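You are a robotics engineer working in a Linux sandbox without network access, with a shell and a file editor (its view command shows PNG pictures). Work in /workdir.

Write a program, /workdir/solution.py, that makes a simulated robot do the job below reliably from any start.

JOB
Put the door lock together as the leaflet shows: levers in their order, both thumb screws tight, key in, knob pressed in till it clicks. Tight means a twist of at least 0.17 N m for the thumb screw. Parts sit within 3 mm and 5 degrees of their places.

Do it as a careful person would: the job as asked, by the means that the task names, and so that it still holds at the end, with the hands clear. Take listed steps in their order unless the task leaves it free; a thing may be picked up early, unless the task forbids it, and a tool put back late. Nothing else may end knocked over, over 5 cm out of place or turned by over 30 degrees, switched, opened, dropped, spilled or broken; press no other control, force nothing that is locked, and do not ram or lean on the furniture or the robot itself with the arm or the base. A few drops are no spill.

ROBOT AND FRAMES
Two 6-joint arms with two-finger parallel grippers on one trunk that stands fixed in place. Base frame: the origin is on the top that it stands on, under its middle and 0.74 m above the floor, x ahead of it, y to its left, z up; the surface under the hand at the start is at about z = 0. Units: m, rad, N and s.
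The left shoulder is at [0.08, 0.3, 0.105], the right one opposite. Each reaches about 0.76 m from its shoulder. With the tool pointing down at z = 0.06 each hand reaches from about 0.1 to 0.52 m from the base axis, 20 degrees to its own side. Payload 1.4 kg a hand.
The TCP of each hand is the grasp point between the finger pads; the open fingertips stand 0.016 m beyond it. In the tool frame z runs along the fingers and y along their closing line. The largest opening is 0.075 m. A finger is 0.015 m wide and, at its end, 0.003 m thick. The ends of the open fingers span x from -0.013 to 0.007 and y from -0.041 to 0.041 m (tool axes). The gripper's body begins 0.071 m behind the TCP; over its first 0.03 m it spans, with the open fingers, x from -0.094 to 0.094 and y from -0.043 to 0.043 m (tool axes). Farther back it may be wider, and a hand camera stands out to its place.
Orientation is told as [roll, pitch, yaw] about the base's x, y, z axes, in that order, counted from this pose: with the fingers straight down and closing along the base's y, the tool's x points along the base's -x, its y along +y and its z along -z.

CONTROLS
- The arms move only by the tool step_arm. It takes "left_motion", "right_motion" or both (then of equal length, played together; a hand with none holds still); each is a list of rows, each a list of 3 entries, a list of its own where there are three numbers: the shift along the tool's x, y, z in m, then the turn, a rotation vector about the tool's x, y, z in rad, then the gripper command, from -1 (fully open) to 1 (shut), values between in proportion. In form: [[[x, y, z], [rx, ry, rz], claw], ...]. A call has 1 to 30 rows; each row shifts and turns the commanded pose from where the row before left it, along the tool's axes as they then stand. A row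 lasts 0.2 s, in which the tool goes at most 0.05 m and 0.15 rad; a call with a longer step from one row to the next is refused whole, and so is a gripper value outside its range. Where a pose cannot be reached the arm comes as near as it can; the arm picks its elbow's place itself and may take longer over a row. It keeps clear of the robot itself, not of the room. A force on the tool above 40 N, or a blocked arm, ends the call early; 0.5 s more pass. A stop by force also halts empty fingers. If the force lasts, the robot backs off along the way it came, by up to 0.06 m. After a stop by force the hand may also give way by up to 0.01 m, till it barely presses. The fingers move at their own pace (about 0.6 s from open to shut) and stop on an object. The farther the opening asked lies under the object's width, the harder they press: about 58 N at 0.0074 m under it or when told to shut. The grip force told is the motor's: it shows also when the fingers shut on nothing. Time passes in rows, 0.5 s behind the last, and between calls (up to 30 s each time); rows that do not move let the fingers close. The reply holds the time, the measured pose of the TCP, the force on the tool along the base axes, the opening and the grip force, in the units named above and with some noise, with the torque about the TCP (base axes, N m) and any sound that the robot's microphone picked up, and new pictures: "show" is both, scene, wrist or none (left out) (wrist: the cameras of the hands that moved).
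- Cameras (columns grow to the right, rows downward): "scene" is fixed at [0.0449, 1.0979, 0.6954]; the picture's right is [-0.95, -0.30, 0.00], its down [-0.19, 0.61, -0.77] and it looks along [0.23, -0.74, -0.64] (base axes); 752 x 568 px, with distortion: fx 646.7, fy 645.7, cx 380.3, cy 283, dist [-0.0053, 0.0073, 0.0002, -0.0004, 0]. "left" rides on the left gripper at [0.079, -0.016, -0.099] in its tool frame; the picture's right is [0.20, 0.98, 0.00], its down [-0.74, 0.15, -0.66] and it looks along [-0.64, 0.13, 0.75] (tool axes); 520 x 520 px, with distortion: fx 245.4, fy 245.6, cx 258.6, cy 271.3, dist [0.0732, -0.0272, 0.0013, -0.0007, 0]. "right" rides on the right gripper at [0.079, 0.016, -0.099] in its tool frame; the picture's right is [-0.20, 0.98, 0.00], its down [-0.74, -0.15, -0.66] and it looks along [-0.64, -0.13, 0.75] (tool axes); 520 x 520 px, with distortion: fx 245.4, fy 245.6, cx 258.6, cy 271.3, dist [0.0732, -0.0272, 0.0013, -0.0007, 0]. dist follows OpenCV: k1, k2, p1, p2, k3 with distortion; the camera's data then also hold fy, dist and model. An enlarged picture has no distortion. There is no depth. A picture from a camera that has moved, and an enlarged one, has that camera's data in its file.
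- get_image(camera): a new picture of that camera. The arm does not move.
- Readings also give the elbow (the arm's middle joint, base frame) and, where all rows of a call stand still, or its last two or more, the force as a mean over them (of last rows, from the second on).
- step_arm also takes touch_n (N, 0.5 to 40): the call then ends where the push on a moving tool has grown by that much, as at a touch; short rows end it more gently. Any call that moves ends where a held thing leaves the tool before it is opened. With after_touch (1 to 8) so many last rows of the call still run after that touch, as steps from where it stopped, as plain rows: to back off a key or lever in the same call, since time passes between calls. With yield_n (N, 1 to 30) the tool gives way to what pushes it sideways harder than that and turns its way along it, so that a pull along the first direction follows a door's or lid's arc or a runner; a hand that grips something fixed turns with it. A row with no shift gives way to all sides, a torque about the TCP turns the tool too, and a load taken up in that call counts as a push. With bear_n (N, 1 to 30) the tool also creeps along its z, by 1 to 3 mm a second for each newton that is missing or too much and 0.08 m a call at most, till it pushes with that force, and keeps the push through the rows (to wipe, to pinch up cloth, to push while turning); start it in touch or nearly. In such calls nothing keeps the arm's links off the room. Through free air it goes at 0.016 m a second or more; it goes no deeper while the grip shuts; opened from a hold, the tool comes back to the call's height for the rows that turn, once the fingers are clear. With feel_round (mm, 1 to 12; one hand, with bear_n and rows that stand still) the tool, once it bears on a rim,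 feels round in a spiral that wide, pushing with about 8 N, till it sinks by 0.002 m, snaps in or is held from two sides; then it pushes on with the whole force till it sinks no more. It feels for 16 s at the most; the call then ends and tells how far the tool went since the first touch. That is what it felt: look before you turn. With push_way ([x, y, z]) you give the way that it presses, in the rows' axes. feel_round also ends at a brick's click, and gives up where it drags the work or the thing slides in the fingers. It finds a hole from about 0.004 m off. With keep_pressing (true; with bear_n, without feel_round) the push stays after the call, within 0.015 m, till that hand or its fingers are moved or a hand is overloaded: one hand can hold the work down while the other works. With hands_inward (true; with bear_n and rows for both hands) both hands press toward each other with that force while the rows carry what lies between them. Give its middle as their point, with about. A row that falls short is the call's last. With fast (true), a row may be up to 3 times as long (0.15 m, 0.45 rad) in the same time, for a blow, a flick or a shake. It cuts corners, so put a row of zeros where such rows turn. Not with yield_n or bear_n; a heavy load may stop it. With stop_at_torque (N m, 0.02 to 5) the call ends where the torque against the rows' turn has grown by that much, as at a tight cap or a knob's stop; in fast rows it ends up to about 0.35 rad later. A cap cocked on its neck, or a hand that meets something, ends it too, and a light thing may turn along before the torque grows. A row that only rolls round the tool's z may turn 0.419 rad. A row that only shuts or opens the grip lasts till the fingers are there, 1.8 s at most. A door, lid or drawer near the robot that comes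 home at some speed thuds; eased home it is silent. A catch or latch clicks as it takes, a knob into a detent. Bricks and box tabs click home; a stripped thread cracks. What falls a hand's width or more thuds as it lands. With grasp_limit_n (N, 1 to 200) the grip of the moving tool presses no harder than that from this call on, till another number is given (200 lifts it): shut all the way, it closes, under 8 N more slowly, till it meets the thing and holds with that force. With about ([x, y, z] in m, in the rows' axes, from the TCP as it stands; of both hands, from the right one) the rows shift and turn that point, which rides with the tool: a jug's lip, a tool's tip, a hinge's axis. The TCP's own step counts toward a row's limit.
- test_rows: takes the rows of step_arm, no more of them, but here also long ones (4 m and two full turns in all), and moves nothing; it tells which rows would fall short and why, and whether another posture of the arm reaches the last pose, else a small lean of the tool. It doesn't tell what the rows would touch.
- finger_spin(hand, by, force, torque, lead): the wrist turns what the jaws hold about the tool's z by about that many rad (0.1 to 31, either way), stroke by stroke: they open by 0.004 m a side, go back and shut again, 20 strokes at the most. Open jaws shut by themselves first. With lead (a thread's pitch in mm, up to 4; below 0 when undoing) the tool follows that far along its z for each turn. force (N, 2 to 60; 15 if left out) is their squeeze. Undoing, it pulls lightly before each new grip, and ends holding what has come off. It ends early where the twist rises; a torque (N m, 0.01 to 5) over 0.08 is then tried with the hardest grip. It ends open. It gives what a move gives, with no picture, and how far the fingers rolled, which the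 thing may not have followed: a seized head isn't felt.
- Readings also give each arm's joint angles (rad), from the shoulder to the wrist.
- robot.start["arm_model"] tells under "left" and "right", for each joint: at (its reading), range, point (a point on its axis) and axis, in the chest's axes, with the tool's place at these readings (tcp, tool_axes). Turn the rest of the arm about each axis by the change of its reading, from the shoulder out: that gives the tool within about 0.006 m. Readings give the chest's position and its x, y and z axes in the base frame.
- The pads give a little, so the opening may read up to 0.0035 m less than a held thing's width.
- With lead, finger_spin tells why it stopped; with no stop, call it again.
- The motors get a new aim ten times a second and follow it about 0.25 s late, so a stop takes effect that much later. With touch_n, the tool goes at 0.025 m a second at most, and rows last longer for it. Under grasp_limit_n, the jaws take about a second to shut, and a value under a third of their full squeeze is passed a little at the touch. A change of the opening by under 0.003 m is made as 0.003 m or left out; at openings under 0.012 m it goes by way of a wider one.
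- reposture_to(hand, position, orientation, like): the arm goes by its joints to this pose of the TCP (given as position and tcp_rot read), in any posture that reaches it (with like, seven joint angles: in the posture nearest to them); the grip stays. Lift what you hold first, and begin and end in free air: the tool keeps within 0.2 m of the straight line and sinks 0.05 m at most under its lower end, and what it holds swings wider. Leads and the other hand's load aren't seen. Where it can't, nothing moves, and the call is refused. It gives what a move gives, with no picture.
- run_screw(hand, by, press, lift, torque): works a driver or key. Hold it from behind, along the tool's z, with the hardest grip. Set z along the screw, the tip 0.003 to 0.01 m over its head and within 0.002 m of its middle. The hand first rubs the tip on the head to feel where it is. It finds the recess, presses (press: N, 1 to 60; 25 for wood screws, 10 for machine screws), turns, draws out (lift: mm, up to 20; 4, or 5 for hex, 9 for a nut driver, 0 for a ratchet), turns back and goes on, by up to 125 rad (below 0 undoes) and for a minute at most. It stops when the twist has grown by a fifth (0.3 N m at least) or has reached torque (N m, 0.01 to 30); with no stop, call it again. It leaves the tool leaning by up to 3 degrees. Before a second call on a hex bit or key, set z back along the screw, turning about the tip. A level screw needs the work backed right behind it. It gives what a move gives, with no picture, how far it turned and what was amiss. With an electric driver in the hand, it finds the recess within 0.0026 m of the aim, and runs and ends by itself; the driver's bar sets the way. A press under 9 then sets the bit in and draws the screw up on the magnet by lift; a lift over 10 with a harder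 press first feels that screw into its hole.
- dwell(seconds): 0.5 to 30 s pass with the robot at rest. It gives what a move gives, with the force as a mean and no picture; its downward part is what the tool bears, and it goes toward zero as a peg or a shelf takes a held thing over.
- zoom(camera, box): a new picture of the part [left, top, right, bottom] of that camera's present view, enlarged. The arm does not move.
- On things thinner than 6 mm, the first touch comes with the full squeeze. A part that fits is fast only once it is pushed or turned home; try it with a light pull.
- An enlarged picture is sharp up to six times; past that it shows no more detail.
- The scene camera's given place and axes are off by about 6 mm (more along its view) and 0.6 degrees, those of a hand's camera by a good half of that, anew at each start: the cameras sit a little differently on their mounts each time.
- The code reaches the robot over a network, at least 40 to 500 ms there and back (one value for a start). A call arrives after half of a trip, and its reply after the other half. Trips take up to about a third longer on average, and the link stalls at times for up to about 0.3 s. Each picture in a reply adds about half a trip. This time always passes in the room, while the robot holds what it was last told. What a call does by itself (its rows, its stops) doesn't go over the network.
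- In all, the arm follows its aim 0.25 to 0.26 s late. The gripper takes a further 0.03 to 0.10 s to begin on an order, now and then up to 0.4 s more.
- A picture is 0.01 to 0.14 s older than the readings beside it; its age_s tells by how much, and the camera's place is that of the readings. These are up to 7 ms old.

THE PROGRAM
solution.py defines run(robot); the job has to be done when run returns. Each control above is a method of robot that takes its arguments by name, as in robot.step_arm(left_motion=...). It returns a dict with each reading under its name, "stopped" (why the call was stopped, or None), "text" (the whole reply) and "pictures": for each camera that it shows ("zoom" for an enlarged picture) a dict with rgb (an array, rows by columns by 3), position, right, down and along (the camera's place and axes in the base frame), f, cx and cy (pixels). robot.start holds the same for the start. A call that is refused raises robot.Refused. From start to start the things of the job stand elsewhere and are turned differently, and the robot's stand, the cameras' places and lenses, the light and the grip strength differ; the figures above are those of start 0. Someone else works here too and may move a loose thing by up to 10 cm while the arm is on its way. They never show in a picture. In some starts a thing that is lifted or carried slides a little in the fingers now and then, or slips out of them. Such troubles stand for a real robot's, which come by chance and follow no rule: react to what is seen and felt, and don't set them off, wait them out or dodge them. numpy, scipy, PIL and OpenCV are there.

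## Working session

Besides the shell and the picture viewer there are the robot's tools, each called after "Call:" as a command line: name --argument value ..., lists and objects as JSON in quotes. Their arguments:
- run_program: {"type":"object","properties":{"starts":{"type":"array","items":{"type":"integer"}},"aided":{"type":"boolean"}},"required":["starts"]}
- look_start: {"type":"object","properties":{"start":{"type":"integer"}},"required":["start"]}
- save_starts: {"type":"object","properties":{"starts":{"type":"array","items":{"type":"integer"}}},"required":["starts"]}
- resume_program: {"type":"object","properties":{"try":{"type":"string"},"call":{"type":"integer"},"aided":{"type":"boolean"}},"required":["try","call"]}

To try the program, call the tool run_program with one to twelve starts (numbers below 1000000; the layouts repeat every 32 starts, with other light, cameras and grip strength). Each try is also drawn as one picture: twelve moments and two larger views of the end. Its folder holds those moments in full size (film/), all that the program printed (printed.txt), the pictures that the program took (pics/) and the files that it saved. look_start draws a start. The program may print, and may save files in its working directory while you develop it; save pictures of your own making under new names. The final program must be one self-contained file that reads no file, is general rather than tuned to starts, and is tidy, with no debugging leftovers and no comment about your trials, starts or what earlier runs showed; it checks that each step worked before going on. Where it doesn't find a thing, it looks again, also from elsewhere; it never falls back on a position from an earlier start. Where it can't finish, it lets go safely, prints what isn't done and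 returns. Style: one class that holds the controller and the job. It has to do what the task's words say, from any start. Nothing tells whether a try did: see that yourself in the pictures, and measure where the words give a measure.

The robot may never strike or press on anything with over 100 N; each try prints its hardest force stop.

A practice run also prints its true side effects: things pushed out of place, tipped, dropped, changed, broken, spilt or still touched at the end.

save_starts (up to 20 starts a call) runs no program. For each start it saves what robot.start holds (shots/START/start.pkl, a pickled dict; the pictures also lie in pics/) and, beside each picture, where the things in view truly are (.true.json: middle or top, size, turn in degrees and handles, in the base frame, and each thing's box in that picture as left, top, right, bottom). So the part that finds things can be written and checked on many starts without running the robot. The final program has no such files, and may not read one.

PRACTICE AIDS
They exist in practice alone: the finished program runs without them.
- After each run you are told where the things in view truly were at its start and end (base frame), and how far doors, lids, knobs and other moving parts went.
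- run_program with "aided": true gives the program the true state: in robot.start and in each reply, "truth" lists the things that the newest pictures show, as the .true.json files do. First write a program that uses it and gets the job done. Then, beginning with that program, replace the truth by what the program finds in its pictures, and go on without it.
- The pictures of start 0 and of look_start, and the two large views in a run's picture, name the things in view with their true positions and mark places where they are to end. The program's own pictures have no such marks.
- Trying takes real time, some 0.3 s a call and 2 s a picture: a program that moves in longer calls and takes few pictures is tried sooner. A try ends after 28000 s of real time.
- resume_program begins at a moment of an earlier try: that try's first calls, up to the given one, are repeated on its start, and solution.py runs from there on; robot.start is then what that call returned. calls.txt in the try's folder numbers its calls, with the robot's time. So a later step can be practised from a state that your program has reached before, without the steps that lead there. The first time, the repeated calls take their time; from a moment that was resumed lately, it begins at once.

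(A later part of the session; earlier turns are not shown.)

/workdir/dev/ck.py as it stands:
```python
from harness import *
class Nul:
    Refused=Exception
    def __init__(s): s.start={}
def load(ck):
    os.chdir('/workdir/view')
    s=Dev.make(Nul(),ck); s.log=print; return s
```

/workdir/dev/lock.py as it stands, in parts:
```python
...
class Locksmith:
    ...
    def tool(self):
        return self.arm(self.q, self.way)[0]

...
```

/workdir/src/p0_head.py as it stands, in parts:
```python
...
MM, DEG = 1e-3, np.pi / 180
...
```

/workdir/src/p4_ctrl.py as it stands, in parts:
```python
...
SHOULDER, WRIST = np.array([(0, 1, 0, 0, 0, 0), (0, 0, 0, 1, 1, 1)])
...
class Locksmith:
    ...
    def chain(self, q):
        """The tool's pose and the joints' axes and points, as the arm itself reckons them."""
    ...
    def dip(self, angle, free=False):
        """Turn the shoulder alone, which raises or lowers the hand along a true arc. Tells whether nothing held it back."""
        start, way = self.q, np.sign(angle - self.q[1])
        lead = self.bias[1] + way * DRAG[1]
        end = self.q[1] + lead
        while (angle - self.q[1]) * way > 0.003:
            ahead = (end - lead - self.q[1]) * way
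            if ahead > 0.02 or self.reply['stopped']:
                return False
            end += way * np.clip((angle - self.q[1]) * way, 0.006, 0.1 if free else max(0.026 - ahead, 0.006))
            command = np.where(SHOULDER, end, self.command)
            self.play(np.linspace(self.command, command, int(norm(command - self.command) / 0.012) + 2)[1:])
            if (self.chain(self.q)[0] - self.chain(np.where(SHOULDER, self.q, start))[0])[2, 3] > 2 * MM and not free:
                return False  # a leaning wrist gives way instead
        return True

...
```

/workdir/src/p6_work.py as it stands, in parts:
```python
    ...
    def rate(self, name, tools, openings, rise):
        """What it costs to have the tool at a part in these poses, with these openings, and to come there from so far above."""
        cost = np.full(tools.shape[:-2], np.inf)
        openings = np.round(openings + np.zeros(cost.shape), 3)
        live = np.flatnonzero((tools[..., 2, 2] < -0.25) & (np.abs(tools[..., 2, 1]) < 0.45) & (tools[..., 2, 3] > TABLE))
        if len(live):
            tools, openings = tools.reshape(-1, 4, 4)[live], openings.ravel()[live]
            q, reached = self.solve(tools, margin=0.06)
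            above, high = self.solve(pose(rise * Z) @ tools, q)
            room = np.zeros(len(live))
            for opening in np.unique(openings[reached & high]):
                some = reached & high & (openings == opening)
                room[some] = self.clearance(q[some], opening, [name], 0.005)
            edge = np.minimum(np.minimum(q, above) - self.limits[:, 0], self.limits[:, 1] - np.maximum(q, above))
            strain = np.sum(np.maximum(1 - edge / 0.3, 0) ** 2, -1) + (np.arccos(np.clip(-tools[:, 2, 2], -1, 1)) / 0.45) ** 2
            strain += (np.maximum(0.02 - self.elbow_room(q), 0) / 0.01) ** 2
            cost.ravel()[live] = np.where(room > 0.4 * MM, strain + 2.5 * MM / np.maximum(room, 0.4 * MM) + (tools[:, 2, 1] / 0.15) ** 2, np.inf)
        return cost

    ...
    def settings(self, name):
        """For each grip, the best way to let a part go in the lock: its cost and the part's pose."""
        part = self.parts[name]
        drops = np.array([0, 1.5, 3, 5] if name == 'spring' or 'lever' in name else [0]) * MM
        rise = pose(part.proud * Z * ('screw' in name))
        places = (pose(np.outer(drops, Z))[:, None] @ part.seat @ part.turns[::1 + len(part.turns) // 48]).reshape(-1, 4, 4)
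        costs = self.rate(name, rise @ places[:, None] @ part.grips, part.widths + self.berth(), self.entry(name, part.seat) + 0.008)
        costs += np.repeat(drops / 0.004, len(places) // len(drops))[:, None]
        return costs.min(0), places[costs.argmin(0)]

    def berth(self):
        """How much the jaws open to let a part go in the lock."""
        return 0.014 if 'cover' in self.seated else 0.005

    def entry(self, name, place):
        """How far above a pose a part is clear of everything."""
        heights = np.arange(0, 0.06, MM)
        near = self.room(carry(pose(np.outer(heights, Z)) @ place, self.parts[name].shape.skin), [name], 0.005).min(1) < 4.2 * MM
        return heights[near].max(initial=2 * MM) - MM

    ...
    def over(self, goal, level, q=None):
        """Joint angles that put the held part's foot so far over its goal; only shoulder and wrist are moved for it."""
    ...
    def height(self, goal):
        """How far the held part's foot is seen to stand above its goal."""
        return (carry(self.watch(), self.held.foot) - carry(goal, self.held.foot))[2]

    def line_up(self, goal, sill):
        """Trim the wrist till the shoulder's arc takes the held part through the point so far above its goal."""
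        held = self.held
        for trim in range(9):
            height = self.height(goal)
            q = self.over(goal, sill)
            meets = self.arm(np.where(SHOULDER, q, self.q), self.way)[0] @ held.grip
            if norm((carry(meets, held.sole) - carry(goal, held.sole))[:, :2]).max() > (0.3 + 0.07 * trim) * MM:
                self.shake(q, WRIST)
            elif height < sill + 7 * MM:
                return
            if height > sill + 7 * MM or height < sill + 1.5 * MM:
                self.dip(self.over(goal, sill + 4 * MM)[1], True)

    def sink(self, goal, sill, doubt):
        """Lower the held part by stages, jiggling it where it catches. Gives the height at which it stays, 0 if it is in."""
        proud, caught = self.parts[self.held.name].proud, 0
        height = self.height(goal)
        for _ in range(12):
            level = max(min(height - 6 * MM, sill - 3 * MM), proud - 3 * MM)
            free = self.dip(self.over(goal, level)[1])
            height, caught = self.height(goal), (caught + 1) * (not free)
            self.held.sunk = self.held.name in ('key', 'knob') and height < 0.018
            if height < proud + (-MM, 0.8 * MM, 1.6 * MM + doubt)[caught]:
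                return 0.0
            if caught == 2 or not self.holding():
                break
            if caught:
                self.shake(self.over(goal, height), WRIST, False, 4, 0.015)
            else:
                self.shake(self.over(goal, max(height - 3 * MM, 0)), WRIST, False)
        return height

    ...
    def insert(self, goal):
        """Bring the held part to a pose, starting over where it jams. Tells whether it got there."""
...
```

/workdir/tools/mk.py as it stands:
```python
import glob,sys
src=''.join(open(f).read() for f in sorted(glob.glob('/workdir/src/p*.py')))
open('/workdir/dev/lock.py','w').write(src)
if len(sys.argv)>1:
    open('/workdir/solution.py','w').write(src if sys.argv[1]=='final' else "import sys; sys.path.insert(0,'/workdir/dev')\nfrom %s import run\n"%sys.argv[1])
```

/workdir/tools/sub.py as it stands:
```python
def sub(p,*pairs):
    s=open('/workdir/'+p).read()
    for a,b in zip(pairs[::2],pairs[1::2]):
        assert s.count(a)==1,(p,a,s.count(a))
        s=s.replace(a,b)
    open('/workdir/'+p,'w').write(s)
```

```bash
cd /workdir && cat tools/seg.sh tools/sm.sh; cat dev/harness.py; ls runs | tail -12
```

```text
#!/bin/bash
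# seg.sh RUN "name": compact insertion log of a part
L=/workdir/runs/$1/log.txt; n=$(grep -n "PLAN $2 0" $L | head -1 | cut -d: -f1); m=$(grep -n "checkpoint $2 call" $L | head -1 | cut -d: -f1)
sed -n "${n},${m:-\$}p" $L | grep -E "WATCH|dip|INSERT|SITS|PLAN|TAKE|locate none" | sed 's/ L \[.*//; s/WATCH //; s/ off//' | cut -c1-100 | awk '/^ +[0-9]+ \[/{w=$0;k++;next} {if(w)printf "%s x%d |", w,k; w="";k=0; print}' | sed -E 's/ +/ /g'
#!/bin/bash
# short summary of a run's log
grep -E "PLAN|TAKE -> F|SITS.*False|INSERT -> F|FIND|FOUND|checkpoint|TRAVEL|TIGHT|PRESS|STOP|heard|STRAI|out of reach|Error" /workdir/runs/$1/log.txt | sed -E 's/ \{.step.*//; s/ goal \[[^]]*\]//; s/ +/ /g' | cut -c1-150 | uniq -c | sed -E 's/^ +1 //'
"""logging, overlays and checkpoints round the real class"""
import os,pickle,traceback,time,json,functools
import lock as L
from lock import *
from d import draw,pp,NAMES
np.set_printoptions(precision=1,suppress=True,linewidth=250)
class Rob:
    def __init__(s,robot,log): s.r=robot; s.start=robot.start; s.n=0; s.log=log; s.Refused=robot.Refused; s.truth={}; s.t=0; s.spent={}
    def __getattr__(s,name):
        f=getattr(s.r,name)
        def call(**k):
            s.n+=1; t0=time.time(); r=f(**k); s.last=r; s.spent[name]=s.spent.get(name,0)+time.time()-t0
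            for t in r.get('truth',[]): s.truth[t['name'],tuple(t['centre'])]=t
            if 'time' in r: s.t=r['time']
            if name not in('zoom','test_rows','get_image'):
                extra=[l for l in r['text'].split('\n') if not l.startswith(('left_','right_','time','chest','left joints allow'))]
                kk={a:b for a,b in k.items() if a!='left_motion'}
                line='   [%d] %s %s %s z%.1f F%s T%.2f gap%.1f g%.0f %s %s'%(s.n,name[:4],len(k.get('left_motion',[])),kk or '',r['left_position'][2]*1e3,np.array(r['left_ft_force']),r['left_wrist_torque'][2],r['left_finger_gap']*1e3,r['left_grasp_force'],'STOP '+r['stopped'] if r['stopped'] else '',' '.join(extra)[:300])
                s.log(line)
            return r
        return call
class Dev(Locksmith):
    def log(s,*a):
        with open('log.txt','a') as f: print(*a,file=f)
    def ov(s,view,items,tag,others=None):
        os.makedirs('ov',exist_ok=True)
        cv2.imwrite('ov/%04d_%s.jpg'%(s.robot.n,tag.replace(' ','_')),draw(view,items,s.hand_in(view) if others is None else others,scale=2,gamma=.7,rad=14),[1,85])
    def keep(s,tag):
        d={k:v for k,v in vars(s).items() if k not in('robot','parts','fingers','case','body','things','fixed','reply','held','v')}
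        d['things']={n:p for n,(_,p) in s.things.items()}; d['n']=s.robot.n; d['board']=s.fixed[1][1]; d['start']={k:v for k,v in s.robot.start.items()}
        d['held']=s.held and {k:v for k,v in vars(s.held).items() if k!='shape'}
        pickle.dump(d,open('ck_%s.pkl'%tag.replace(' ','_'),'wb')); s.log('== checkpoint',tag,'call',s.robot.n,'t %.0f'%s.robot.t,'real %.0f'%(time.time()-s.t0),{k[:4]:round(v) for k,v in s.robot.spent.items()})
    @classmethod
    def make(c,robot,ck=None):
        s=c.__new__(c); R=Rob(robot,s.log)
        if ck:
            d=pickle.load(open(ck,'rb')); now=robot.start; R.start=d.pop('start'); R.n=d.pop('n')
        s.__init__(R)
        if ck:
            vars(s).update(d); s.things={n:(s.parts[n].shape,p) for n,p in d['things'].items()}
            s.blind=0
            if isinstance(s.bounds,dict): s.foot=s.bounds['shoulder'][1]; s.floor=TABLE; s.bounds=[v for k,v in s.bounds.items() if k!='unseen']
            s.held=d['held'] and NS(shape=s.parts[d['held']['name']].shape,**d['held'])
            s.fixed=[(s.case,np.eye(4))]+[(b,d.get('board',np.eye(4))) for b in board_shapes()]
            if 'left_joint angles' in now: s.read(now)
        s.t0=time.time(); return s
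    def look(s,*a):
        s.v=super().look(*a); return s.v
    def examine(s,spot):
        b=set(s.things); t=time.time(); super().examine(spot); s.log('examine',spot[:2]*1e3,'->',[(n,pp(s.things[n][1]).round()) for n in set(s.things)-b],'%.0fs'%(time.time()-t))
    def identify(s,views,spot):
        os.makedirs('id',exist_ok=True); s.idn=getattr(s,'idn',0)+1
        pickle.dump(dict(views=[(v.rgb,v.f,v.centre,v.pose) for v in views],spot=spot,things={n:p for n,(_,p) in s.things.items()},merits=s.merits,seated=s.seated,gap=s.gap,flaws=s.flaws,stand=s.stand,board=s.fixed[1][1],truth=s.robot.truth),open('id/%04d_%d.pkl'%(s.robot.n,s.idn),'wb'))
        F=super().identify(views,spot); seen=[]
        for f in F:
            if f.name not in [a for a,_ in seen]: seen.append((f.name,round(float(f.merit),2)))
        s.log('  id',s.robot.n,seen[:3])
        for k,v in enumerate(views): s.ov(v,[(s.parts[F[0].name].shape,F[0].pose)] if F else [],'id%d_%d'%(s.idn,k))
        return F
    def plan(s,name,k=0):
        t=time.time(); P=super().plan(name,k)
        if P is None: s.log('PLAN',name,'NONE',pp(s.things[name][1])); s.keep('noplan '+name); return P
        G=s.parts[name].grips[P.index]; g=P.goal@G
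        s.log('PLAN',name,k,'final' if P.final else 'STAGE','at',P.tool[:3,3]*1e3,'tip',carry(G,TIP*Z)*1e3,'w %.1f+%.0f'%(s.parts[name].widths[P.index]*1e3,P.slack*1e3),'lean %.0f/%.0f'%tuple(np.degrees(np.arccos(-np.array([P.tool[2,2],g[2,2]]).clip(-1,1)))),'goal',pp(P.goal).round(),'%.0fs'%(time.time()-t)); return P
    def fit_part(s,name): super().fit_part(name); s.keep(name)
    def fasten(s,name): super().fasten(name); s.keep('tight '+name)
    def find_leaflet(s): super().find_leaflet(); s.log('LEAFLET',pp(s.bounds[-1][1]),s.bounds[-1][1] is not LEAFLET); s.ov(s.v,[s.bounds[-1]],'leaflet')
    def find_lock(s): super().find_lock(); s.keep('lock')
    def find_parts(s,near=None):
        s.log('FIND',s.missing() if s.things else 'all'); super().find_parts(near); s.log('FOUND; missing',s.missing()); s.keep('found' if near is None else 'refound')
    def travel(s,q):
        r=super().travel(q)
        if not r: s.log('TRAVEL failed')
        return r
    def resight(s,view,name,expected,prior,others):
        f=super().resight(view,name,expected,prior,others); sh=s.parts[name].shape; d=twist_to(expected,f.pose,carry(expected,sh.middle))
        who=traceback.extract_stack()[-2].name
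        s.log('  %s %d %s score %.2f n %d'%(who,s.robot.n,name,f.score,f.count),d[:3]*1e3,np.degrees(d[3:]))
        if who!='see_grip' or prior[0][0]>1: s.ov(view,[(sh,f.pose)],who,others)
        return f
    def watch(s):
        l=s.local; p=super().watch(); h=s.held; P=s.parts[h.name]; g=getattr(s,'goal',P.seat); d=twist_to(g,p,carry(g,P.shape.middle*(1,1,h.name=='spring')))
        s.log('  WATCH %d off'%s.robot.n,d[:3]*1e3,np.degrees(d[3:]),'L',twist_to(l,s.local,p[:3,3])[:3]*1e3,s.true(h.name) if h.name=='knob' else '')
        s.ov(s.v,[(h.shape,p)]+s.lock(),'watch'); return p
    def insert(s,goal):
        s.goal=goal; r=super().insert(goal); s.log('INSERT ->',r); return r
    def locate(s,name,views,G):
        p=super().locate(name,views,G); P=s.parts[name]
        if p is None: s.log('  locate none'); s.ov(views[-1],[(P.shape,G[0])],'locate'); return p
        d=twist_to(G[0],p,carry(G[0],P.shape.middle)); s.log('  locate',s.robot.n,len(views),d[:3]*1e3,np.degrees(d[3:])); s.ov(views[-1],[(P.shape,p)]+s.lock(),'locate'); return p
    def sits(s,name,*a):
        r=super().sits(name,*a); s.log('SITS',name,r,s.true(name)); return r
    def true(s,name):
        return [(t['centre'],t.get('yaw'),t.get('tilt')) for t in s.robot.last.get('truth',[]) if NAMES.get(t['name'],'').split()[-1:]==name.split()[-1:] and ('lever' not in name or NAMES[t['name']]==name)]
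    def let_go(s,*a):
        s.log('LET GO',s.held and s.held.name,s.holding()); super().let_go(*a)
    def straighten(s,plan):
        r=super().straighten(plan); s.log('STRAIGHTEN ->',r); return r
    def take(s,plan):
        r=super().take(plan); s.log('TAKE ->',r,'gap %.1f'%(s.gap*1e3)); return r
    def dip(s,a,f=False): q=s.q[1]; r=super().dip(a,f); s.log('  dip %.0f -> %.0f'%((a-q)*1e3,(s.q[1]-q)*1e3),'' if r else 'HELD','lag %.0f'%((s.command-s.q-s.bias)[1]*1e3)); return r
    def shake(s,aim,joints=1,*a):
        q=s.q; super().shake(aim,joints,*a); s.log('  shake',np.round((aim-q)*1e3*joints),'miss',np.round((s.q-np.where(joints,aim,q))*1e3))
    def anchor(s,view,*a):
        p=view.pose; r=super().anchor(view,*a); s.log('  anchor',s.robot.n,r,twist_to(p,view.pose,ground(view,(260,260)))[:3]*1e3); return r
    def tighten(s,n): r=super().tighten(n); s.log('TIGHTEN',n,r); return r
    def press(s,n): r=super().press(n); s.log('PRESS',n,r); return r
    def overlook(s,p):
        v=super().overlook(p); s.log('  overlook',s.robot.n,v is not None)
        pass
        return v
    def snap(s,p,tag,slope=28,n=2,reach=.24,r=.1):
        V=[]
        for k in range(n):
            v=s.view_of(np.array(p)*MM,reach,.16,slope,V); s.anchor(v); v=s.look(np.array(p)*MM,r); V.append(v)
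        pickle.dump([altered(v) for v in V],open('snap_%s.pkl'%tag,'wb'))
030_start7
031_start7
032_start10
032_start4
033_start10
033_start13
034_start17
034_start20
035_start81
035_start94
036_start65
036_start69
```

```bash
cd /workdir && bash tools/seg.sh 036_start69 "first screw" | head -60; echo; bash tools/seg.sh 036_start69 "follower" | head -40;  echo; bash tools/seg.sh 036_start65 "follower" | head -40
```

```text
PLAN first screw 0 final at [ 55.4 -84.7 29.9] tip [ 0. 0. 14.] w 22.7+14 lean 1/0 goal [-58. -2.
TAKE -> True gap 21.2
 572 [-0.7 -2.1 17.1] [ 3.6 -1.4 -0.5] x2 | dip 17 -> 26 lag 11
 577 [-0. 0.6 11.5] [ 3.9 -1.4 0.1] x2 | dip 24 -> 13 HELD lag 26
 579 [-0.3 0.8 12.1] [ 3.2 -1.7 -0.1] x1 | dip 24 -> 2 HELD lag 36
 582 [-2.5 3.6 12.3] [ 3.1 -1. -0.2] x1 | dip -19 -> -20 lag -12
 589 [ 0.2 0.3 15.3] [ 4. -1.9 0.2] x4 | dip 25 -> 19 HELD lag 38
 593 [-0.3 -0.3 12.4] [ 2.6 -1.2 0.1] x1 | dip 16 -> 8 HELD lag 39
 598 [-1.9 0.9 9.2] [ 2.1 -0.9 -0.1] x1 | dip -17 -> -20 lag -18
 610 [-0.4 1.2 12.7] [ 2.8 -2. -0.1] x6 | dip 26 -> 4 HELD lag 36
 612 [-0.5 1.1 12.8] [ 2.6 -2. -0.1] x1 | dip 26 -> 2 HELD lag 38
 615 [-2.5 2.6 13. ] [ 2.6 -1.4 -0.3] x1 | dip -19 -> -30 lag -15
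 626 [ 0.3 0.2 16.8] [ 3.7 -2.3 -0.2] x5 | dip 28 -> 23 HELD lag 34
 630 [-0.2 -0.8 12.4] [ 2.4 -1.7 -0.3] x1 | dip 16 -> 9 HELD lag 38
 635 [-0.5 0.4 9.3] [ 1.8 -1. -0.5] x1 | dip -17 -> -17 lag -23
 645 [ 0.9 1.4 13.7] [ 2.7 -1.8 -0.1] x5 | dip 30 -> 4 HELD lag 36
 647 [ 0.8 1.1 12.8] [ 2.5 -1.8 -0.1] x1 | dip 20 -> 16 HELD lag 37
 652 [-0.5 -0.2 9.4] [ 1.1 -1.2 -0. ] x1 | dip -16 -> -14 lag -16
 661 [ 1.3 -0.7 18.6] [ 3.2 -0.8 -0.2] x2 | dip 25 -> 25 lag 14
 665 [ 0.1 1.1 14.4] [ 3.2 -1.2 0. ] x2 | dip 34 -> 37 lag 12
 668 [-2.9 0.4 5.9] [ 1.1 0.2 -0.3] x1 | dip 17 -> 6 HELD lag 36
 672 [-1.6 0.3 5.7] [ 0.8 1.2 -0.1] x1 | dip 15 -> 2 HELD lag 38
 676 [-3.3 0.5 5.9] [ 1.1 1.1 -0. ] x1 |INSERT -> True
SITS first screw True []

PLAN follower 0 final at [-133.3 -97.5 27.9] tip [ 0. 0. 12.] w 17.9+14 lean 1/0 goal [-20. 26.
TAKE -> True gap 16.0
 179 [-0.1 2.3 22.2] [ 3.2 0. -1.4] x2 | dip 55 -> 42 HELD lag 45
 183 [-0.3 2.4 11.9] [ 1. 0.1 -0.7] x1 | dip 18 -> 1 HELD lag 47
 186 [-0.3 2.6 12. ] [ 0.9 0.3 -0.6] x1 | dip 18 -> 4 HELD lag 44
 189 [-0.1 3. 11.4] [ 0.8 1.5 -0.6] x1 | dip 16 -> 16 lag 14
 194 [-0.3 -1.6 3.9] [-1. 1.7 1.2] x2 | dip -15 -> -16 lag -19
 203 [-0.2 1.4 7.8] [1. 2.1 0.3] x4 | dip 28 -> 27 lag 19
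 206 [-0.3 -1. 0.3] [-0.5 2.6 1. ] x1 | dip 12 -> 2 HELD lag 34
 210 [-0.1 -0.6 0.6] [-0.2 3. 0. ] x1 |INSERT -> True
SITS follower True []

PLAN follower 0 final at [-124.4 -49.9 32.1] tip [ 0. 0. 16.5] w 17.9+14 lean 0/0 goal [-20. 
TAKE -> True gap 16.0
 216 [ 0.9 0.6 19.2] [ 2.8 -1. -0.2] x2 | dip 39 -> 28 HELD lag 40
 220 [-0.1 2.9 12. ] [ 2.1 -0.5 0.1] x1 | dip 20 -> 8 HELD lag 43
 224 [ 0.4 3. 11.5] [ 2. -0.4 0.2] x1 | dip 19 -> 3 HELD lag 48
 228 [ 0.2 2.6 11.7] [ 2. -0.2 0.2] x1 | dip 18 -> 3 HELD lag 46
 232 [ 0.3 2.6 11.7] [ 2.2 -0.4 0.1] x1 | dip 15 -> 1 HELD lag 43
 235 [ 0.2 2.5 11.7] [ 2.3 -0.4 0.2] x1 | dip 15 -> 1 HELD lag 43
 238 [ 0.2 2.5 11.6] [ 2.2 -0.4 0.2] x1 | dip 15 -> 1 HELD lag 43
 241 [ 0.2 2.3 11.8] [ 2.3 -0.1 0.2] x1 | dip 16 -> 0 HELD lag 44
 244 [ 0.1 2.3 11.9] [ 2.3 -0. 0.4] x1 | dip 16 -> 0 HELD lag 45
 247 [ 0.2 2.3 11.8] [ 2.4 -0.2 0.4] x1 | dip 37 -> -0 HELD lag 40
 249 [ 0.2 2.3 11.8] [ 2.4 -0.2 0.3] x1 | dip 31 -> 21 HELD lag 40
 254 [-0.5 -2.8 3.3] [0.5 0.2 0.4] x1 | dip -13 -> -17 lag -20
 266 [-0.2 1.4 8.1] [ 2.1 -0.1 0.1] x6 | dip 24 -> 23 lag 26
 269 [-0.4 -0.2 1.3] [1.5 0.1 0.9] x1 | dip 13 -> 3 HELD lag 34
 273 [-0. 0.6 0.3] [ 1.5 -0.2 0.2] x1 |INSERT -> True
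SITS follower True []
```

```bash
cd /workdir && cat src/p2_parts.py | sed -n 95,184p
```

```text
FINGER = np.array([(16, -5.7, 5.7, 0, 2.9), (-11, -29.2, 6.3, 0.76, 7.3), (-40, -54.3, 6.6, 2.5, 19),
                   (-54, -80, 7, 3, 26), (-71, -95, 7, 3, 30)])  # z, then x from .. to, then y from .. to


def finger_shape(side):
    rings = [rect(x0, x1, side * y0, side * y1) for _, x0, x1, y0, y1 in FINGER]
    shape = build([prism(rings[i + 1], FINGER[i + 1, 0], FINGER[i, 0], top=rings[i]) for i in range(4)], cell=0.8)
    plain = shape.edge[:, 2] > -36 * MM
    shape.edge, shape.way = shape.edge[plain], shape.way[plain]
    return shape


@lru_cache
def hand_points(opening):
    """Points (m) on the fingers, the gripper's body and the camera in the tool's frame, with the room each needs."""
    points = []
    for z in (16, 14, 11.5, 9, 6, 3, 0, -4, -8, -13, -19, -26, -34, -43, -54, -64):
        x0, x1, y0, y1 = (np.interp(-z, -FINGER[:, 0], column) for column in FINGER.T[1:])
        for x in np.linspace(x0, x1, 5 if z > -10 else 7):
            points += [(x, side * (opening / MM / 2 + y), z, (16 - z) / 14) for y in (y0, y1) for side in (-1, 1)]
    points += [(x, y, z, 8) for x in np.linspace(-93, 7, 8) for y in np.linspace(-43, 43, 7) for z in (-72, -98)]
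    points += [(x, -16, -99, 20) for x in (30, 55, 79)] + [(-82, 0, -110, 20), (-44, 0, -125, 38)]
    return np.array(points) * MM


def pinch(point, across, width, depth, cost=0.0, turns=(0,)):
    """Grips across a point from all round, the fingertips so far past it: the tool's pose, the width and a cost."""
    start = pose(np.array(point) * MM, np.c_[np.cross(across, -Z), across, -Z])
    grips = [spun(a * DEG * Z) @ start @ spun(flip * Z) @ spun(lean * DEG * Y) @ pose((depth * MM - TIP) * Z)
             for a in turns for flip in (0, np.pi) for lean in np.arange(0, 360, 9)]
    return [(grip, width * MM, cost) for grip in grips]


def stays(shape, rest):
    """Whether a shape stays as it is when it is put down this way up."""
    points = shape.tree.data @ rest.T
    low = points[:, 2].min()
    return norm(np.ptp(points[points[:, 2] < low + MM], axis=0)) > (rest @ shape.middle)[2] - low


def make_part(solids, seat, sill, rests, grips, fold=1, hue=None, level=False, clear=0.3, proud=0, lead=0):
    """A part of the lock.

    seat: its place; sill: how far above that it enters its closest fit; proud: how far it stands out when merely set in;
    lead: how far it is kept ahead of its place above the sill, and drawn back below it; rests: how it can lie (roll, pitch);
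    fold: its symmetry; level: its edges do not tell its height and tilt; clear: the merit from which a sight of it counts.
    """
    shape = build(solids)
    grips = [(grip, width, cost) for grip, width, cost in grips
             if distance(shape, carry(grip, hand_points(round(width + 3 * MM, 3))[:, :3]), MM).min() > 0.6 * MM]
    grips, widths, costs = (np.array(each) for each in zip(*grips))
    count, rests = min(fold, 48), [tipped(*rest) for rest in rests]
    return NS(shape=shape, seat=pose(np.array(seat) * MM), sill=sill * MM, proud=proud * MM, lead=lead * MM * X,
              rests=rests, steady=[rest for rest in rests if stays(shape, rest)], homes=[], grips=grips, widths=widths, costs=costs,
              fold=fold, turns=spun(np.outer(np.arange(count) * 2 * np.pi / count, Z)), hue=hue,
              sway=np.array([1, 1, 1e-4, 0.005, 0.005, 1]) ** level, clear=clear, sure=1.2 * clear)


def lock_parts():
    """The parts in the order of the leaflet."""
    flat, sides, half = [(0, 0), (180, 0)], [(90, 0), (-90, 0)], np.arange(0, 180, 10)
    grips = [grip for x in (10, 14, 18, 22) for depth in (3, 0) for grip in pinch((x, 0, 6), Y, 7.6, depth, abs(x - 14) / 20 + (3 - depth) / 3)]
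    grips += pinch((43, 0, 9), Y, 21.4, 3, 1.5) + pinch((-14, 0, 6), Y, 41.6, 2, 1.5)
    parts = {'latch bolt': make_part(latch_solids(), (24.7, 26, 7), 20, [(0, 0), (180, -4)], grips, hue=38)}
    grips = pinch((0, 0, 16), Y, 17.9, 4, 0, half) + pinch((0, 0, 20), Y, 17.9, 3.5, 0.5, half) + pinch((-4, 0, 10), X, 25.9, 3, 0.8)
    parts['follower'] = make_part(follower_solids(), (*SPINDLE, 4), 3, flat + [(0, -90), (90, 15), (-90, 15)], grips, hue=22)
    grips = [grip for z in (0, 6) for depth in (3.5, 1.8) for grip in pinch((0, 0, z), Y, 11, depth, z / 2 + (3.5 - depth) / 2)]
    grips += [(pose(axes=tipped(0, -90) @ turn(Z * 90 * DEG)) @ g, w, c) for g, w, c in pinch(0 * Z, Y, 26, 3, 3)[:1]]
    spring = parts['spring'] = make_part(spring_solids(), (-57.5, 26, 12.5), 20, [(0, 90)], grips, np.inf,
                                         level=True, clear=0.19, proud=2, lead=2.5)
    spring.seat[:3, :3] = tipped(0, 90)
    spring.turns = np.vstack([spring.turns, spun(np.pi * Y) @ spring.turns])
    grips = [grip for x in (32, 36) for depth in (3.5, 0) for grip in pinch((x, 0, 9.5), Y, 23.8, depth, (3.5 - depth) / 5)]
    grips += pinch((43.7, 0, 11.5), X, 37.2, 3, 1) + pinch((17, 0, 2), Y, 23.8, 1.2, 2) + pinch((46, 0, 9.5), Y, 23.8, 3.5, 1)
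    parts['dead bolt'] = make_part(dead_bolt_solids(), (26.7, -22, 7), 20, [(0, 0), (180, -9)] + sides, grips)
    grips = pinch((-18, 0, 2.2), Y, 22, 3.7) + pinch((-18, 0, 2.2), Y, 22, 1.4, 1)
    for name, belly, notch, z, hue in (('brass', -9.5, -2.08, 10.9, 38), ('copper', -8, 0, 15.3, 23), ('blue', -6.5, 2.08, 19.6, 214)):
        parts[name + ' lever'] = make_part(lever_solids(belly, notch), (-14, -22, z), 26 - z, flat, grips, hue=hue, proud=1)
    grips = [grip for a in range(-45, 46, 15) for grip in pinch((0, 0, 9), turn(Z * (37.6 + a) * DEG) @ Y, 29.6, 4, (a / 40) ** 2)]
    parts['cover'] = make_part(cover_solids(), (0, 0, 27), 3, [(0, 0)], [(pose(np.r_[SPINDLE, 0] * MM) @ g, w, c) for g, w, c in grips])
    for name, at in zip(('first screw', 'second screw'), PILLARS):
        parts[name] = make_part(screw_solids(), (*at, 18.8), 9, flat + [(0, 90), (0, 70), (0, 52)], pinch((0, 0, 18), Y, 22.7, 4), np.inf,
                                hue=38, clear=0.27, proud=4.7)
    grips = pinch((0, 0, 62), Y, 4.8, 8) + pinch((0, 0, 62), X, 26.1, 1.5, 1)
    key = parts['key'] = make_part(key_solids(), (KEYHOLE[0] - 0.5, KEYHOLE[1], 4), 26, sides, grips, clear=0.25)
    key.homes = [pose((0.056, -0.125, 0), tipped(roll, pitch)) for roll in (-2, 2) for pitch in (-4, 2)]
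    grips = [grip for grip in pinch((0, 0, 67), Y, 46, 9, 0, half[:9]) if unit(grip[0][:3, :3] @ (79, -16, -106))[2] < 0.87]  # tip in sight
    grips += pinch((0, 0, 26), Y, 9, 3, 4)
    parts['knob'] = make_part(knob_solids(), (*SPINDLE, 6), 26, [(0, 73), (0, 88), (0, 0)], grips, 4, proud=4)
    return parts
```

```bash
cd /workdir && cat tools/t_plan.py && python - <<'E'
import sys; sys.path.insert(0,'tools')
from sub import sub
sub('src/p6_work.py',
"""        costs = self.rate(name, rise @ places[:, None] @ part.grips, part.widths + self.berth(), self.entry(name, part.seat) + 0.008)
        costs += np.repeat(drops / 0.004, len(places) // len(drops))[:, None]
""",
"""        tools = rise @ places[:, None] @ part.grips
        costs = self.rate(name, tools, part.widths + self.berth(), self.entry(name, part.seat) + 0.008)
        costs += np.repeat(drops / 0.004, len(places) // len(drops))[:, None]
        costs += (np.maximum(lean_of(tools) - 40 * DEG, 0) / (7 * DEG)) ** 2  # a wrist that leans far cannot push straight down
""",
"""            strain = np.sum(np.maximum(1 - edge / 0.3, 0) ** 2, -1) + (np.arccos(np.clip(-tools[:, 2, 2], -1, 1)) / 0.45) ** 2
""",
"""            strain = np.sum(np.maximum(1 - edge / 0.3, 0) ** 2, -1) + (lean_of(tools) / 0.45) ** 2
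""",
"""            if height > sill + 7 * MM or height < sill + 1.5 * MM:
                self.dip(self.over(goal, sill + 4 * MM)[1], True)
""",
"""            if not sill + 1.5 * MM < height < sill + 7 * MM and not self.dip(self.over(goal, sill + 4 * MM)[1], True):
                return
""",
"""            height, caught = self.height(goal), (caught + 1) * (not free)
""",
"""            height, before = self.height(goal), height
            caught = 0 if free else 1 if height < before - 2 * MM else caught + 1
""")
sub('src/p4_ctrl.py',
"""            if (self.chain(self.q)[0] - self.chain(np.where(SHOULDER, self.q, start))[0])[2, 3] > 2 * MM and not free:
                return False  # a leaning wrist gives way instead
""",
"""            top, now, meant = self.chain(np.array([start, self.q, np.where(SHOULDER, self.q, start)]))[0][:, 2, 3]
            if top - now < 0.6 * (top - meant) - MM and not free:
                return False  # a leaning wrist gives way instead
""")
E
cat src/p0_head.py
```

```text
import sys; sys.path.insert(0,'/workdir/dev')
from ck import *
s=load('/workdir/'+sys.argv[1]); s.keep=lambda *a:0; s.allowed=lambda p:True
for n in sys.argv[2:]:
    print(pp(s.things[n][1])); s.plan(n,0)
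"""Puts the door lock together with the left arm, guided by its hand camera.

Things are found by fitting their known edges to the pictures. The lock case is the frame of reference
(origin under its middle, x toward the bolt ends, z up); each sight of it also corrects the arm's model.
"""
from functools import lru_cache
from types import SimpleNamespace as NS

import cv2
import numpy as np
from scipy import ndimage
from scipy.spatial import cKDTree
from scipy.spatial.transform import Rotation

MM, DEG = 1e-3, np.pi / 180
X, Y, Z = np.eye(3)


# ---------------------------------------------------------------- poses

def unit(v):
    v = np.asarray(v, float)
    return v / np.maximum(np.linalg.norm(v, axis=-1, keepdims=True), 1e-12)


def norm(v):
    return np.linalg.norm(v, axis=-1)


def turn(vector):
    vector = np.array(vector, float)
    return Rotation.from_rotvec(vector.reshape(-1, 3)).as_matrix().reshape(vector.shape + (3,))


def turn_of(p):
    return Rotation.from_matrix(p[..., :3, :3].reshape(-1, 3, 3)).as_rotvec().reshape(p.shape[:-2] + (3,))


def pose(place=(0, 0, 0), axes=np.eye(3)):
    out = np.zeros(np.broadcast_shapes(np.shape(place)[:-1], np.shape(axes)[:-2]) + (4, 4))
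    out[..., :3, :3], out[..., :3, 3], out[..., 3, 3] = axes, place, 1
    return out


def spun(vector):
    return pose(axes=turn(vector))


def inv(p):
    back = np.swapaxes(p[..., :3, :3], -1, -2)
    return pose(-(back @ p[..., :3, 3:])[..., 0], back)


def carry(p, points):
    """Points given in a pose's frame (or in each of several poses), in the outer frame."""
    points = np.asarray(points)
    return points @ np.swapaxes(p[..., :3, :3], -1, -2) + (p[..., None, :3, 3] if points.ndim > 1 else p[..., :3, 3])


def nudged(p, twist, pivot):
    """The pose turned about a pivot and shifted, both in the outer frame."""
    return pose(pivot + twist[..., :3], turn(twist[..., 3:])) @ pose(-pivot) @ p


def twist_to(p, q, pivot):
    """The twist about a pivot that takes pose p to pose q."""
    change = pose(-pivot) @ q @ inv(p) @ pose(pivot)
    return np.concatenate([change[..., :3, 3], turn_of(change)], -1)


def squared_up(axes):
    u, _, v = np.linalg.svd(axes)
    return u @ v


def spread(shift, angle, most=np.inf):
    """An information matrix from standard deviations in mm and degrees, each up to a limit."""
    return np.diag(np.minimum(np.r_[np.broadcast_to(shift, 3) * MM, np.broadcast_to(angle, 3) * DEG], most) ** -2.0)


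def loosened(info, doubt):
    """What a fit tells about the same pose in another view, given the doubt between the views."""
    return np.linalg.inv(3 * np.linalg.inv(info) + np.linalg.inv(doubt))
```

```bash
cd /workdir && python - <<'E'
import sys; sys.path.insert(0,'tools')
from sub import sub
sub('src/p0_head.py',
"""def squared_up(axes):""",
"""def lean_of(tool):
    \"\"\"The angle between a tool's fingers and straight down.\"\"\"
    return np.arccos(np.clip(-tool[..., 2, 2], -1, 1))


def squared_up(axes):""")
E
python tools/mk.py exp; for r in 036_start65 036_start69 035_start81 035_start94 034_start20 032_start4; do echo $r; grep -E "PLAN (knob|key|first|second)" runs/$r/log.txt | cut -c1-170; python tools/t_plan.py runs/$r/ck_key.pkl knob 2>&1 | tail -2 | cut -c1-170; done; cat dev/ck.py
```

```text
036_start65
PLAN first screw 0 final at [-140.3  131.    31.4] tip [ 0.  0. 14.] w 22.7+14 lean 1/0 goal [-58.  -2.  19.   0.   0.   0.] 2s
PLAN second screw 0 final at [-144.1   71.3   30.1] tip [ 0.  0. 14.] w 22.7+14 lean 0/0 goal [52.  2. 19.  0.  0.  0.] 2s
PLAN key 0 final at [  51.8 -125.    69.9] tip [ 0.  0. 54.] w 4.8+14 lean 3/0 goal [ -6. -41.   4.   0.   0.   0.] 0s
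PLAN knob 0 final at [-434.3  -38.5   19. ] tip [ 2.7  7.5 62.9] w 46.0+14 lean 28/63 goal [-20.  26.   6.   0.   0.   0.] 4s
[-373.9   -4.4    6.6   19.9  -83.    23.1]
PLAN knob 0 STAGE at [-432.4  -35.1   19.9] tip [ 9.  0. 67.] w 46.0+14 lean 5/17 goal [-275. -100.    4.  -19.   71.   26.] 5s
036_start69
PLAN first screw 0 final at [ 55.4 -84.7  29.9] tip [ 0.  0. 14.] w 22.7+14 lean 1/0 goal [-58.  -2.  19.   0.   0.   0.] 3s
PLAN second screw 0 final at [-121.3   31.1   30.1] tip [ 0.  0. 14.] w 22.7+14 lean 0/0 goal [52.  2. 19.  0.  0.  0.] 3s
PLAN key 0 final at [  50.7 -124.9   69.8] tip [ 0.  0. 54.] w 4.8+14 lean 4/0 goal [ -6. -41.   4.   0.   0.   0.] 0s
PLAN knob 0 STAGE at [-418.9   20.5   18.6] tip [ 9.  0. 67.] w 46.0+14 lean 2/17 goal [-280.  -45.    4.   75.   43. -101.] 5s
PLAN knob 0 final at [-313.9 -104.9   30.9] tip [-5.3 -0.  59.7] w 46.0+14 lean 37/36 goal [-20.  26.   6.  -0.  -0. -90.] 1s
[-370.7   67.1   12.2  102.    42.8 -102.3]
PLAN knob 0 STAGE at [-418.9   20.5   18.6] tip [ 9.  0. 67.] w 46.0+14 lean 2/17 goal [-280.  -45.    4.   75.   43. -101.] 5s
035_start81
PLAN first screw 0 STAGE at [-56.5 176.7   7.3] tip [ 3.2  0.  20.4] w 22.7+6 lean 24/36 goal [-276.  -61.   13.  -47.   81.   47.] 3s
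PLAN first screw 0 final at [-263.9  -38.6   24.8] tip [ 3.2  0.  15.6] w 22.7+14 lean 36/54 goal [-58.  -2.  19.   0.   0.  45.] 2s
PLAN first screw 1 final at [-261.1  -39.3   21.2] tip [-3.2 -0.  15.6] w 22.7+14 lean 35/54 goal [ -58.   -2.   19.   -0.   -0. -135.] 1s
PLAN second screw 0 final at [   4.9 -123.8   30.1] tip [ 0.  0. 14.] w 22.7+14 lean 1/0 goal [52.  2. 19.  0.  0.  0.] 5s
PLAN key 0 final at [  51.3 -124.5   69.8] tip [ 0.  0. 54.] w 4.8+14 lean 4/0 goal [ -6. -41.   4.   0.   0.   0.] 0s
PLAN knob 0 STAGE at [-426.8  -50.9   20. ] tip [ 8.9  1.6 67. ] w 46.0+14 lean 17/20 goal [-320. -130.    4.  -38.   66.   51.] 5s
PLAN knob 0 final at [-283.4  -72.2   29.7] tip [-5.3 -0.  59.7] w 46.0+14 lean 37/36 goal [-20.  26.   6.  -0.  -0. -90.] 1s
[-359.7  -50.3   13.5   88.3  -55.6  -89.3]
PLAN knob 0 STAGE at [-426.8  -50.9   20. ] tip [ 8.9  1.6 67. ] w 46.0+14 lean 17/20 goal [-320. -130.    4.  -38.   66.   51.] 4s
035_start94
PLAN first screw 0 final at [-225.6 -206.6    9.4] tip [ 2.8  0.  15.2] w 22.7+14 lean 45/45 goal [-58.  -2.  19.   0.   0.  45.] 1s
PLAN first screw 1 final at [-64.5   4.5  52.4] tip [-0.6 -0.  14. ] w 22.7+14 lean 15/9 goal [-58.  -2.  19.   0.   0. -75.] 3s
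PLAN second screw 0 final at [-116.9 -178.7   18.2] tip [-0.6  0.  14. ] w 22.7+14 lean 9/9 goal [52.  2. 19.  0.  0.  0.] 4s
PLAN key 0 final at [  50.4 -124.7   69.8] tip [ 0.  0. 54.] w 4.8+14 lean 5/0 goal [ -6. -41.   4.   0.   0.   0.] 0s
PLAN knob 0 STAGE at [-312.3   -3.    25.4] tip [ 3.   0.  25.5] w 9.0+14 lean 6/8 goal [-320. -100.    4.  -19.   71.   26.] 8s
PLAN knob 0 final at [-259.8  -64.9   30.8] tip [-5.3 -0.  59.7] w 46.0+14 lean 37/36 goal [-20.  26.   6.  -0.  -0. -90.] 2s
[-292.2   10.     5.9   92.7   27.3 -120. ]
PLAN knob 0 STAGE at [-312.3   -3.    25.4] tip [ 3.   0.  25.5] w 9.0+14 lean 6/8 goal [-320. -100.    4.  -19.   71.   26.] 7s
034_start20
PLAN first screw 0 final at [-156.1 -126.6   30. ] tip [ 0.  0. 14.] w 22.7+14 lean 1/0 goal [-58.  -2.  19.   0.   0.   0.] 1s
PLAN second screw 0 final at [28.7 96.1 30.5] tip [ 0.  0. 14.] w 22.7+14 lean 0/0 goal [52.  2. 19.  0.  0.  0.] 2s
PLAN key 0 final at [  50.8 -124.1   69.8] tip [ 0.  0. 54.] w 4.8+14 lean 4/0 goal [ -6. -41.   4.   0.   0.   0.] 0s
PLAN knob 0 STAGE at [-519.3   60.6   18.5] tip [ 8.   2.9 69.8] w 46.0+14 lean 38/40 goal [-320. -115.    4.  -38.   66.   51.] 3s
PLAN knob 0 final at [-287.4  -56.2   29.4] tip [-5.3 -0.  59.7] w 46.0+14 lean 37/36 goal [-20.  26.   6.  -0.  -0. -90.] 1s
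[-496.7    5.8   -8.6  -72.4   26.2   71. ]
PLAN knob 0 STAGE at [-519.3   60.6   18.5] tip [ 8.   2.9 69.8] w 46.0+14 lean 38/40 goal [-320. -115.    4.  -38.   66.   51.] 4s
032_start4
PLAN first screw 0 final at [-221.8  -65.    30.6] tip [ 0.  0. 14.] w 22.7+14 lean 1/0 goal [-58.  -2.  19.   0.   0.   0.] 1s
PLAN second screw 0 final at [ 128.9 -225.3   18.3] tip [ 0.  0. 14.] w 22.7+14 lean 1/0 goal [52.  2. 19.  0.  0.  0.] 2s
PLAN key 0 final at [  51.  -124.6   70.3] tip [ 0.  0. 54.] w 4.8+14 lean 4/0 goal [ -6. -41.   4.   0.   0.   0.] 0s
PLAN knob 0 STAGE at [-284.   -28.7   22.6] tip [ 2.7  0.  27.4] w 9.0+14 lean 42/44 goal [-320. -115.    4.  -38.   66.   51.] 1s
PLAN knob 0 final at [-289.3  -55.4   30.5] tip [-5.3 -0.  59.7] w 46.0+14 lean 37/36 goal [-20.  26.   6.  -0.  -0. -90.] 1s
[-267.5  -29.5    6.4 -109.9    3.1  141.9]
PLAN knob 0 STAGE at [-284.   -28.7   22.6] tip [ 2.7  0.  27.4] w 9.0+14 lean 42/44 goal [-320. -115.    4.  -38.   66.   51.] 6s
from harness import *
class Nul:
    Refused=Exception
    def __init__(s): s.start={}
def load(ck):
    os.chdir('/workdir/view')
    s=Dev.make(Nul(),ck); s.log=print; return s
```

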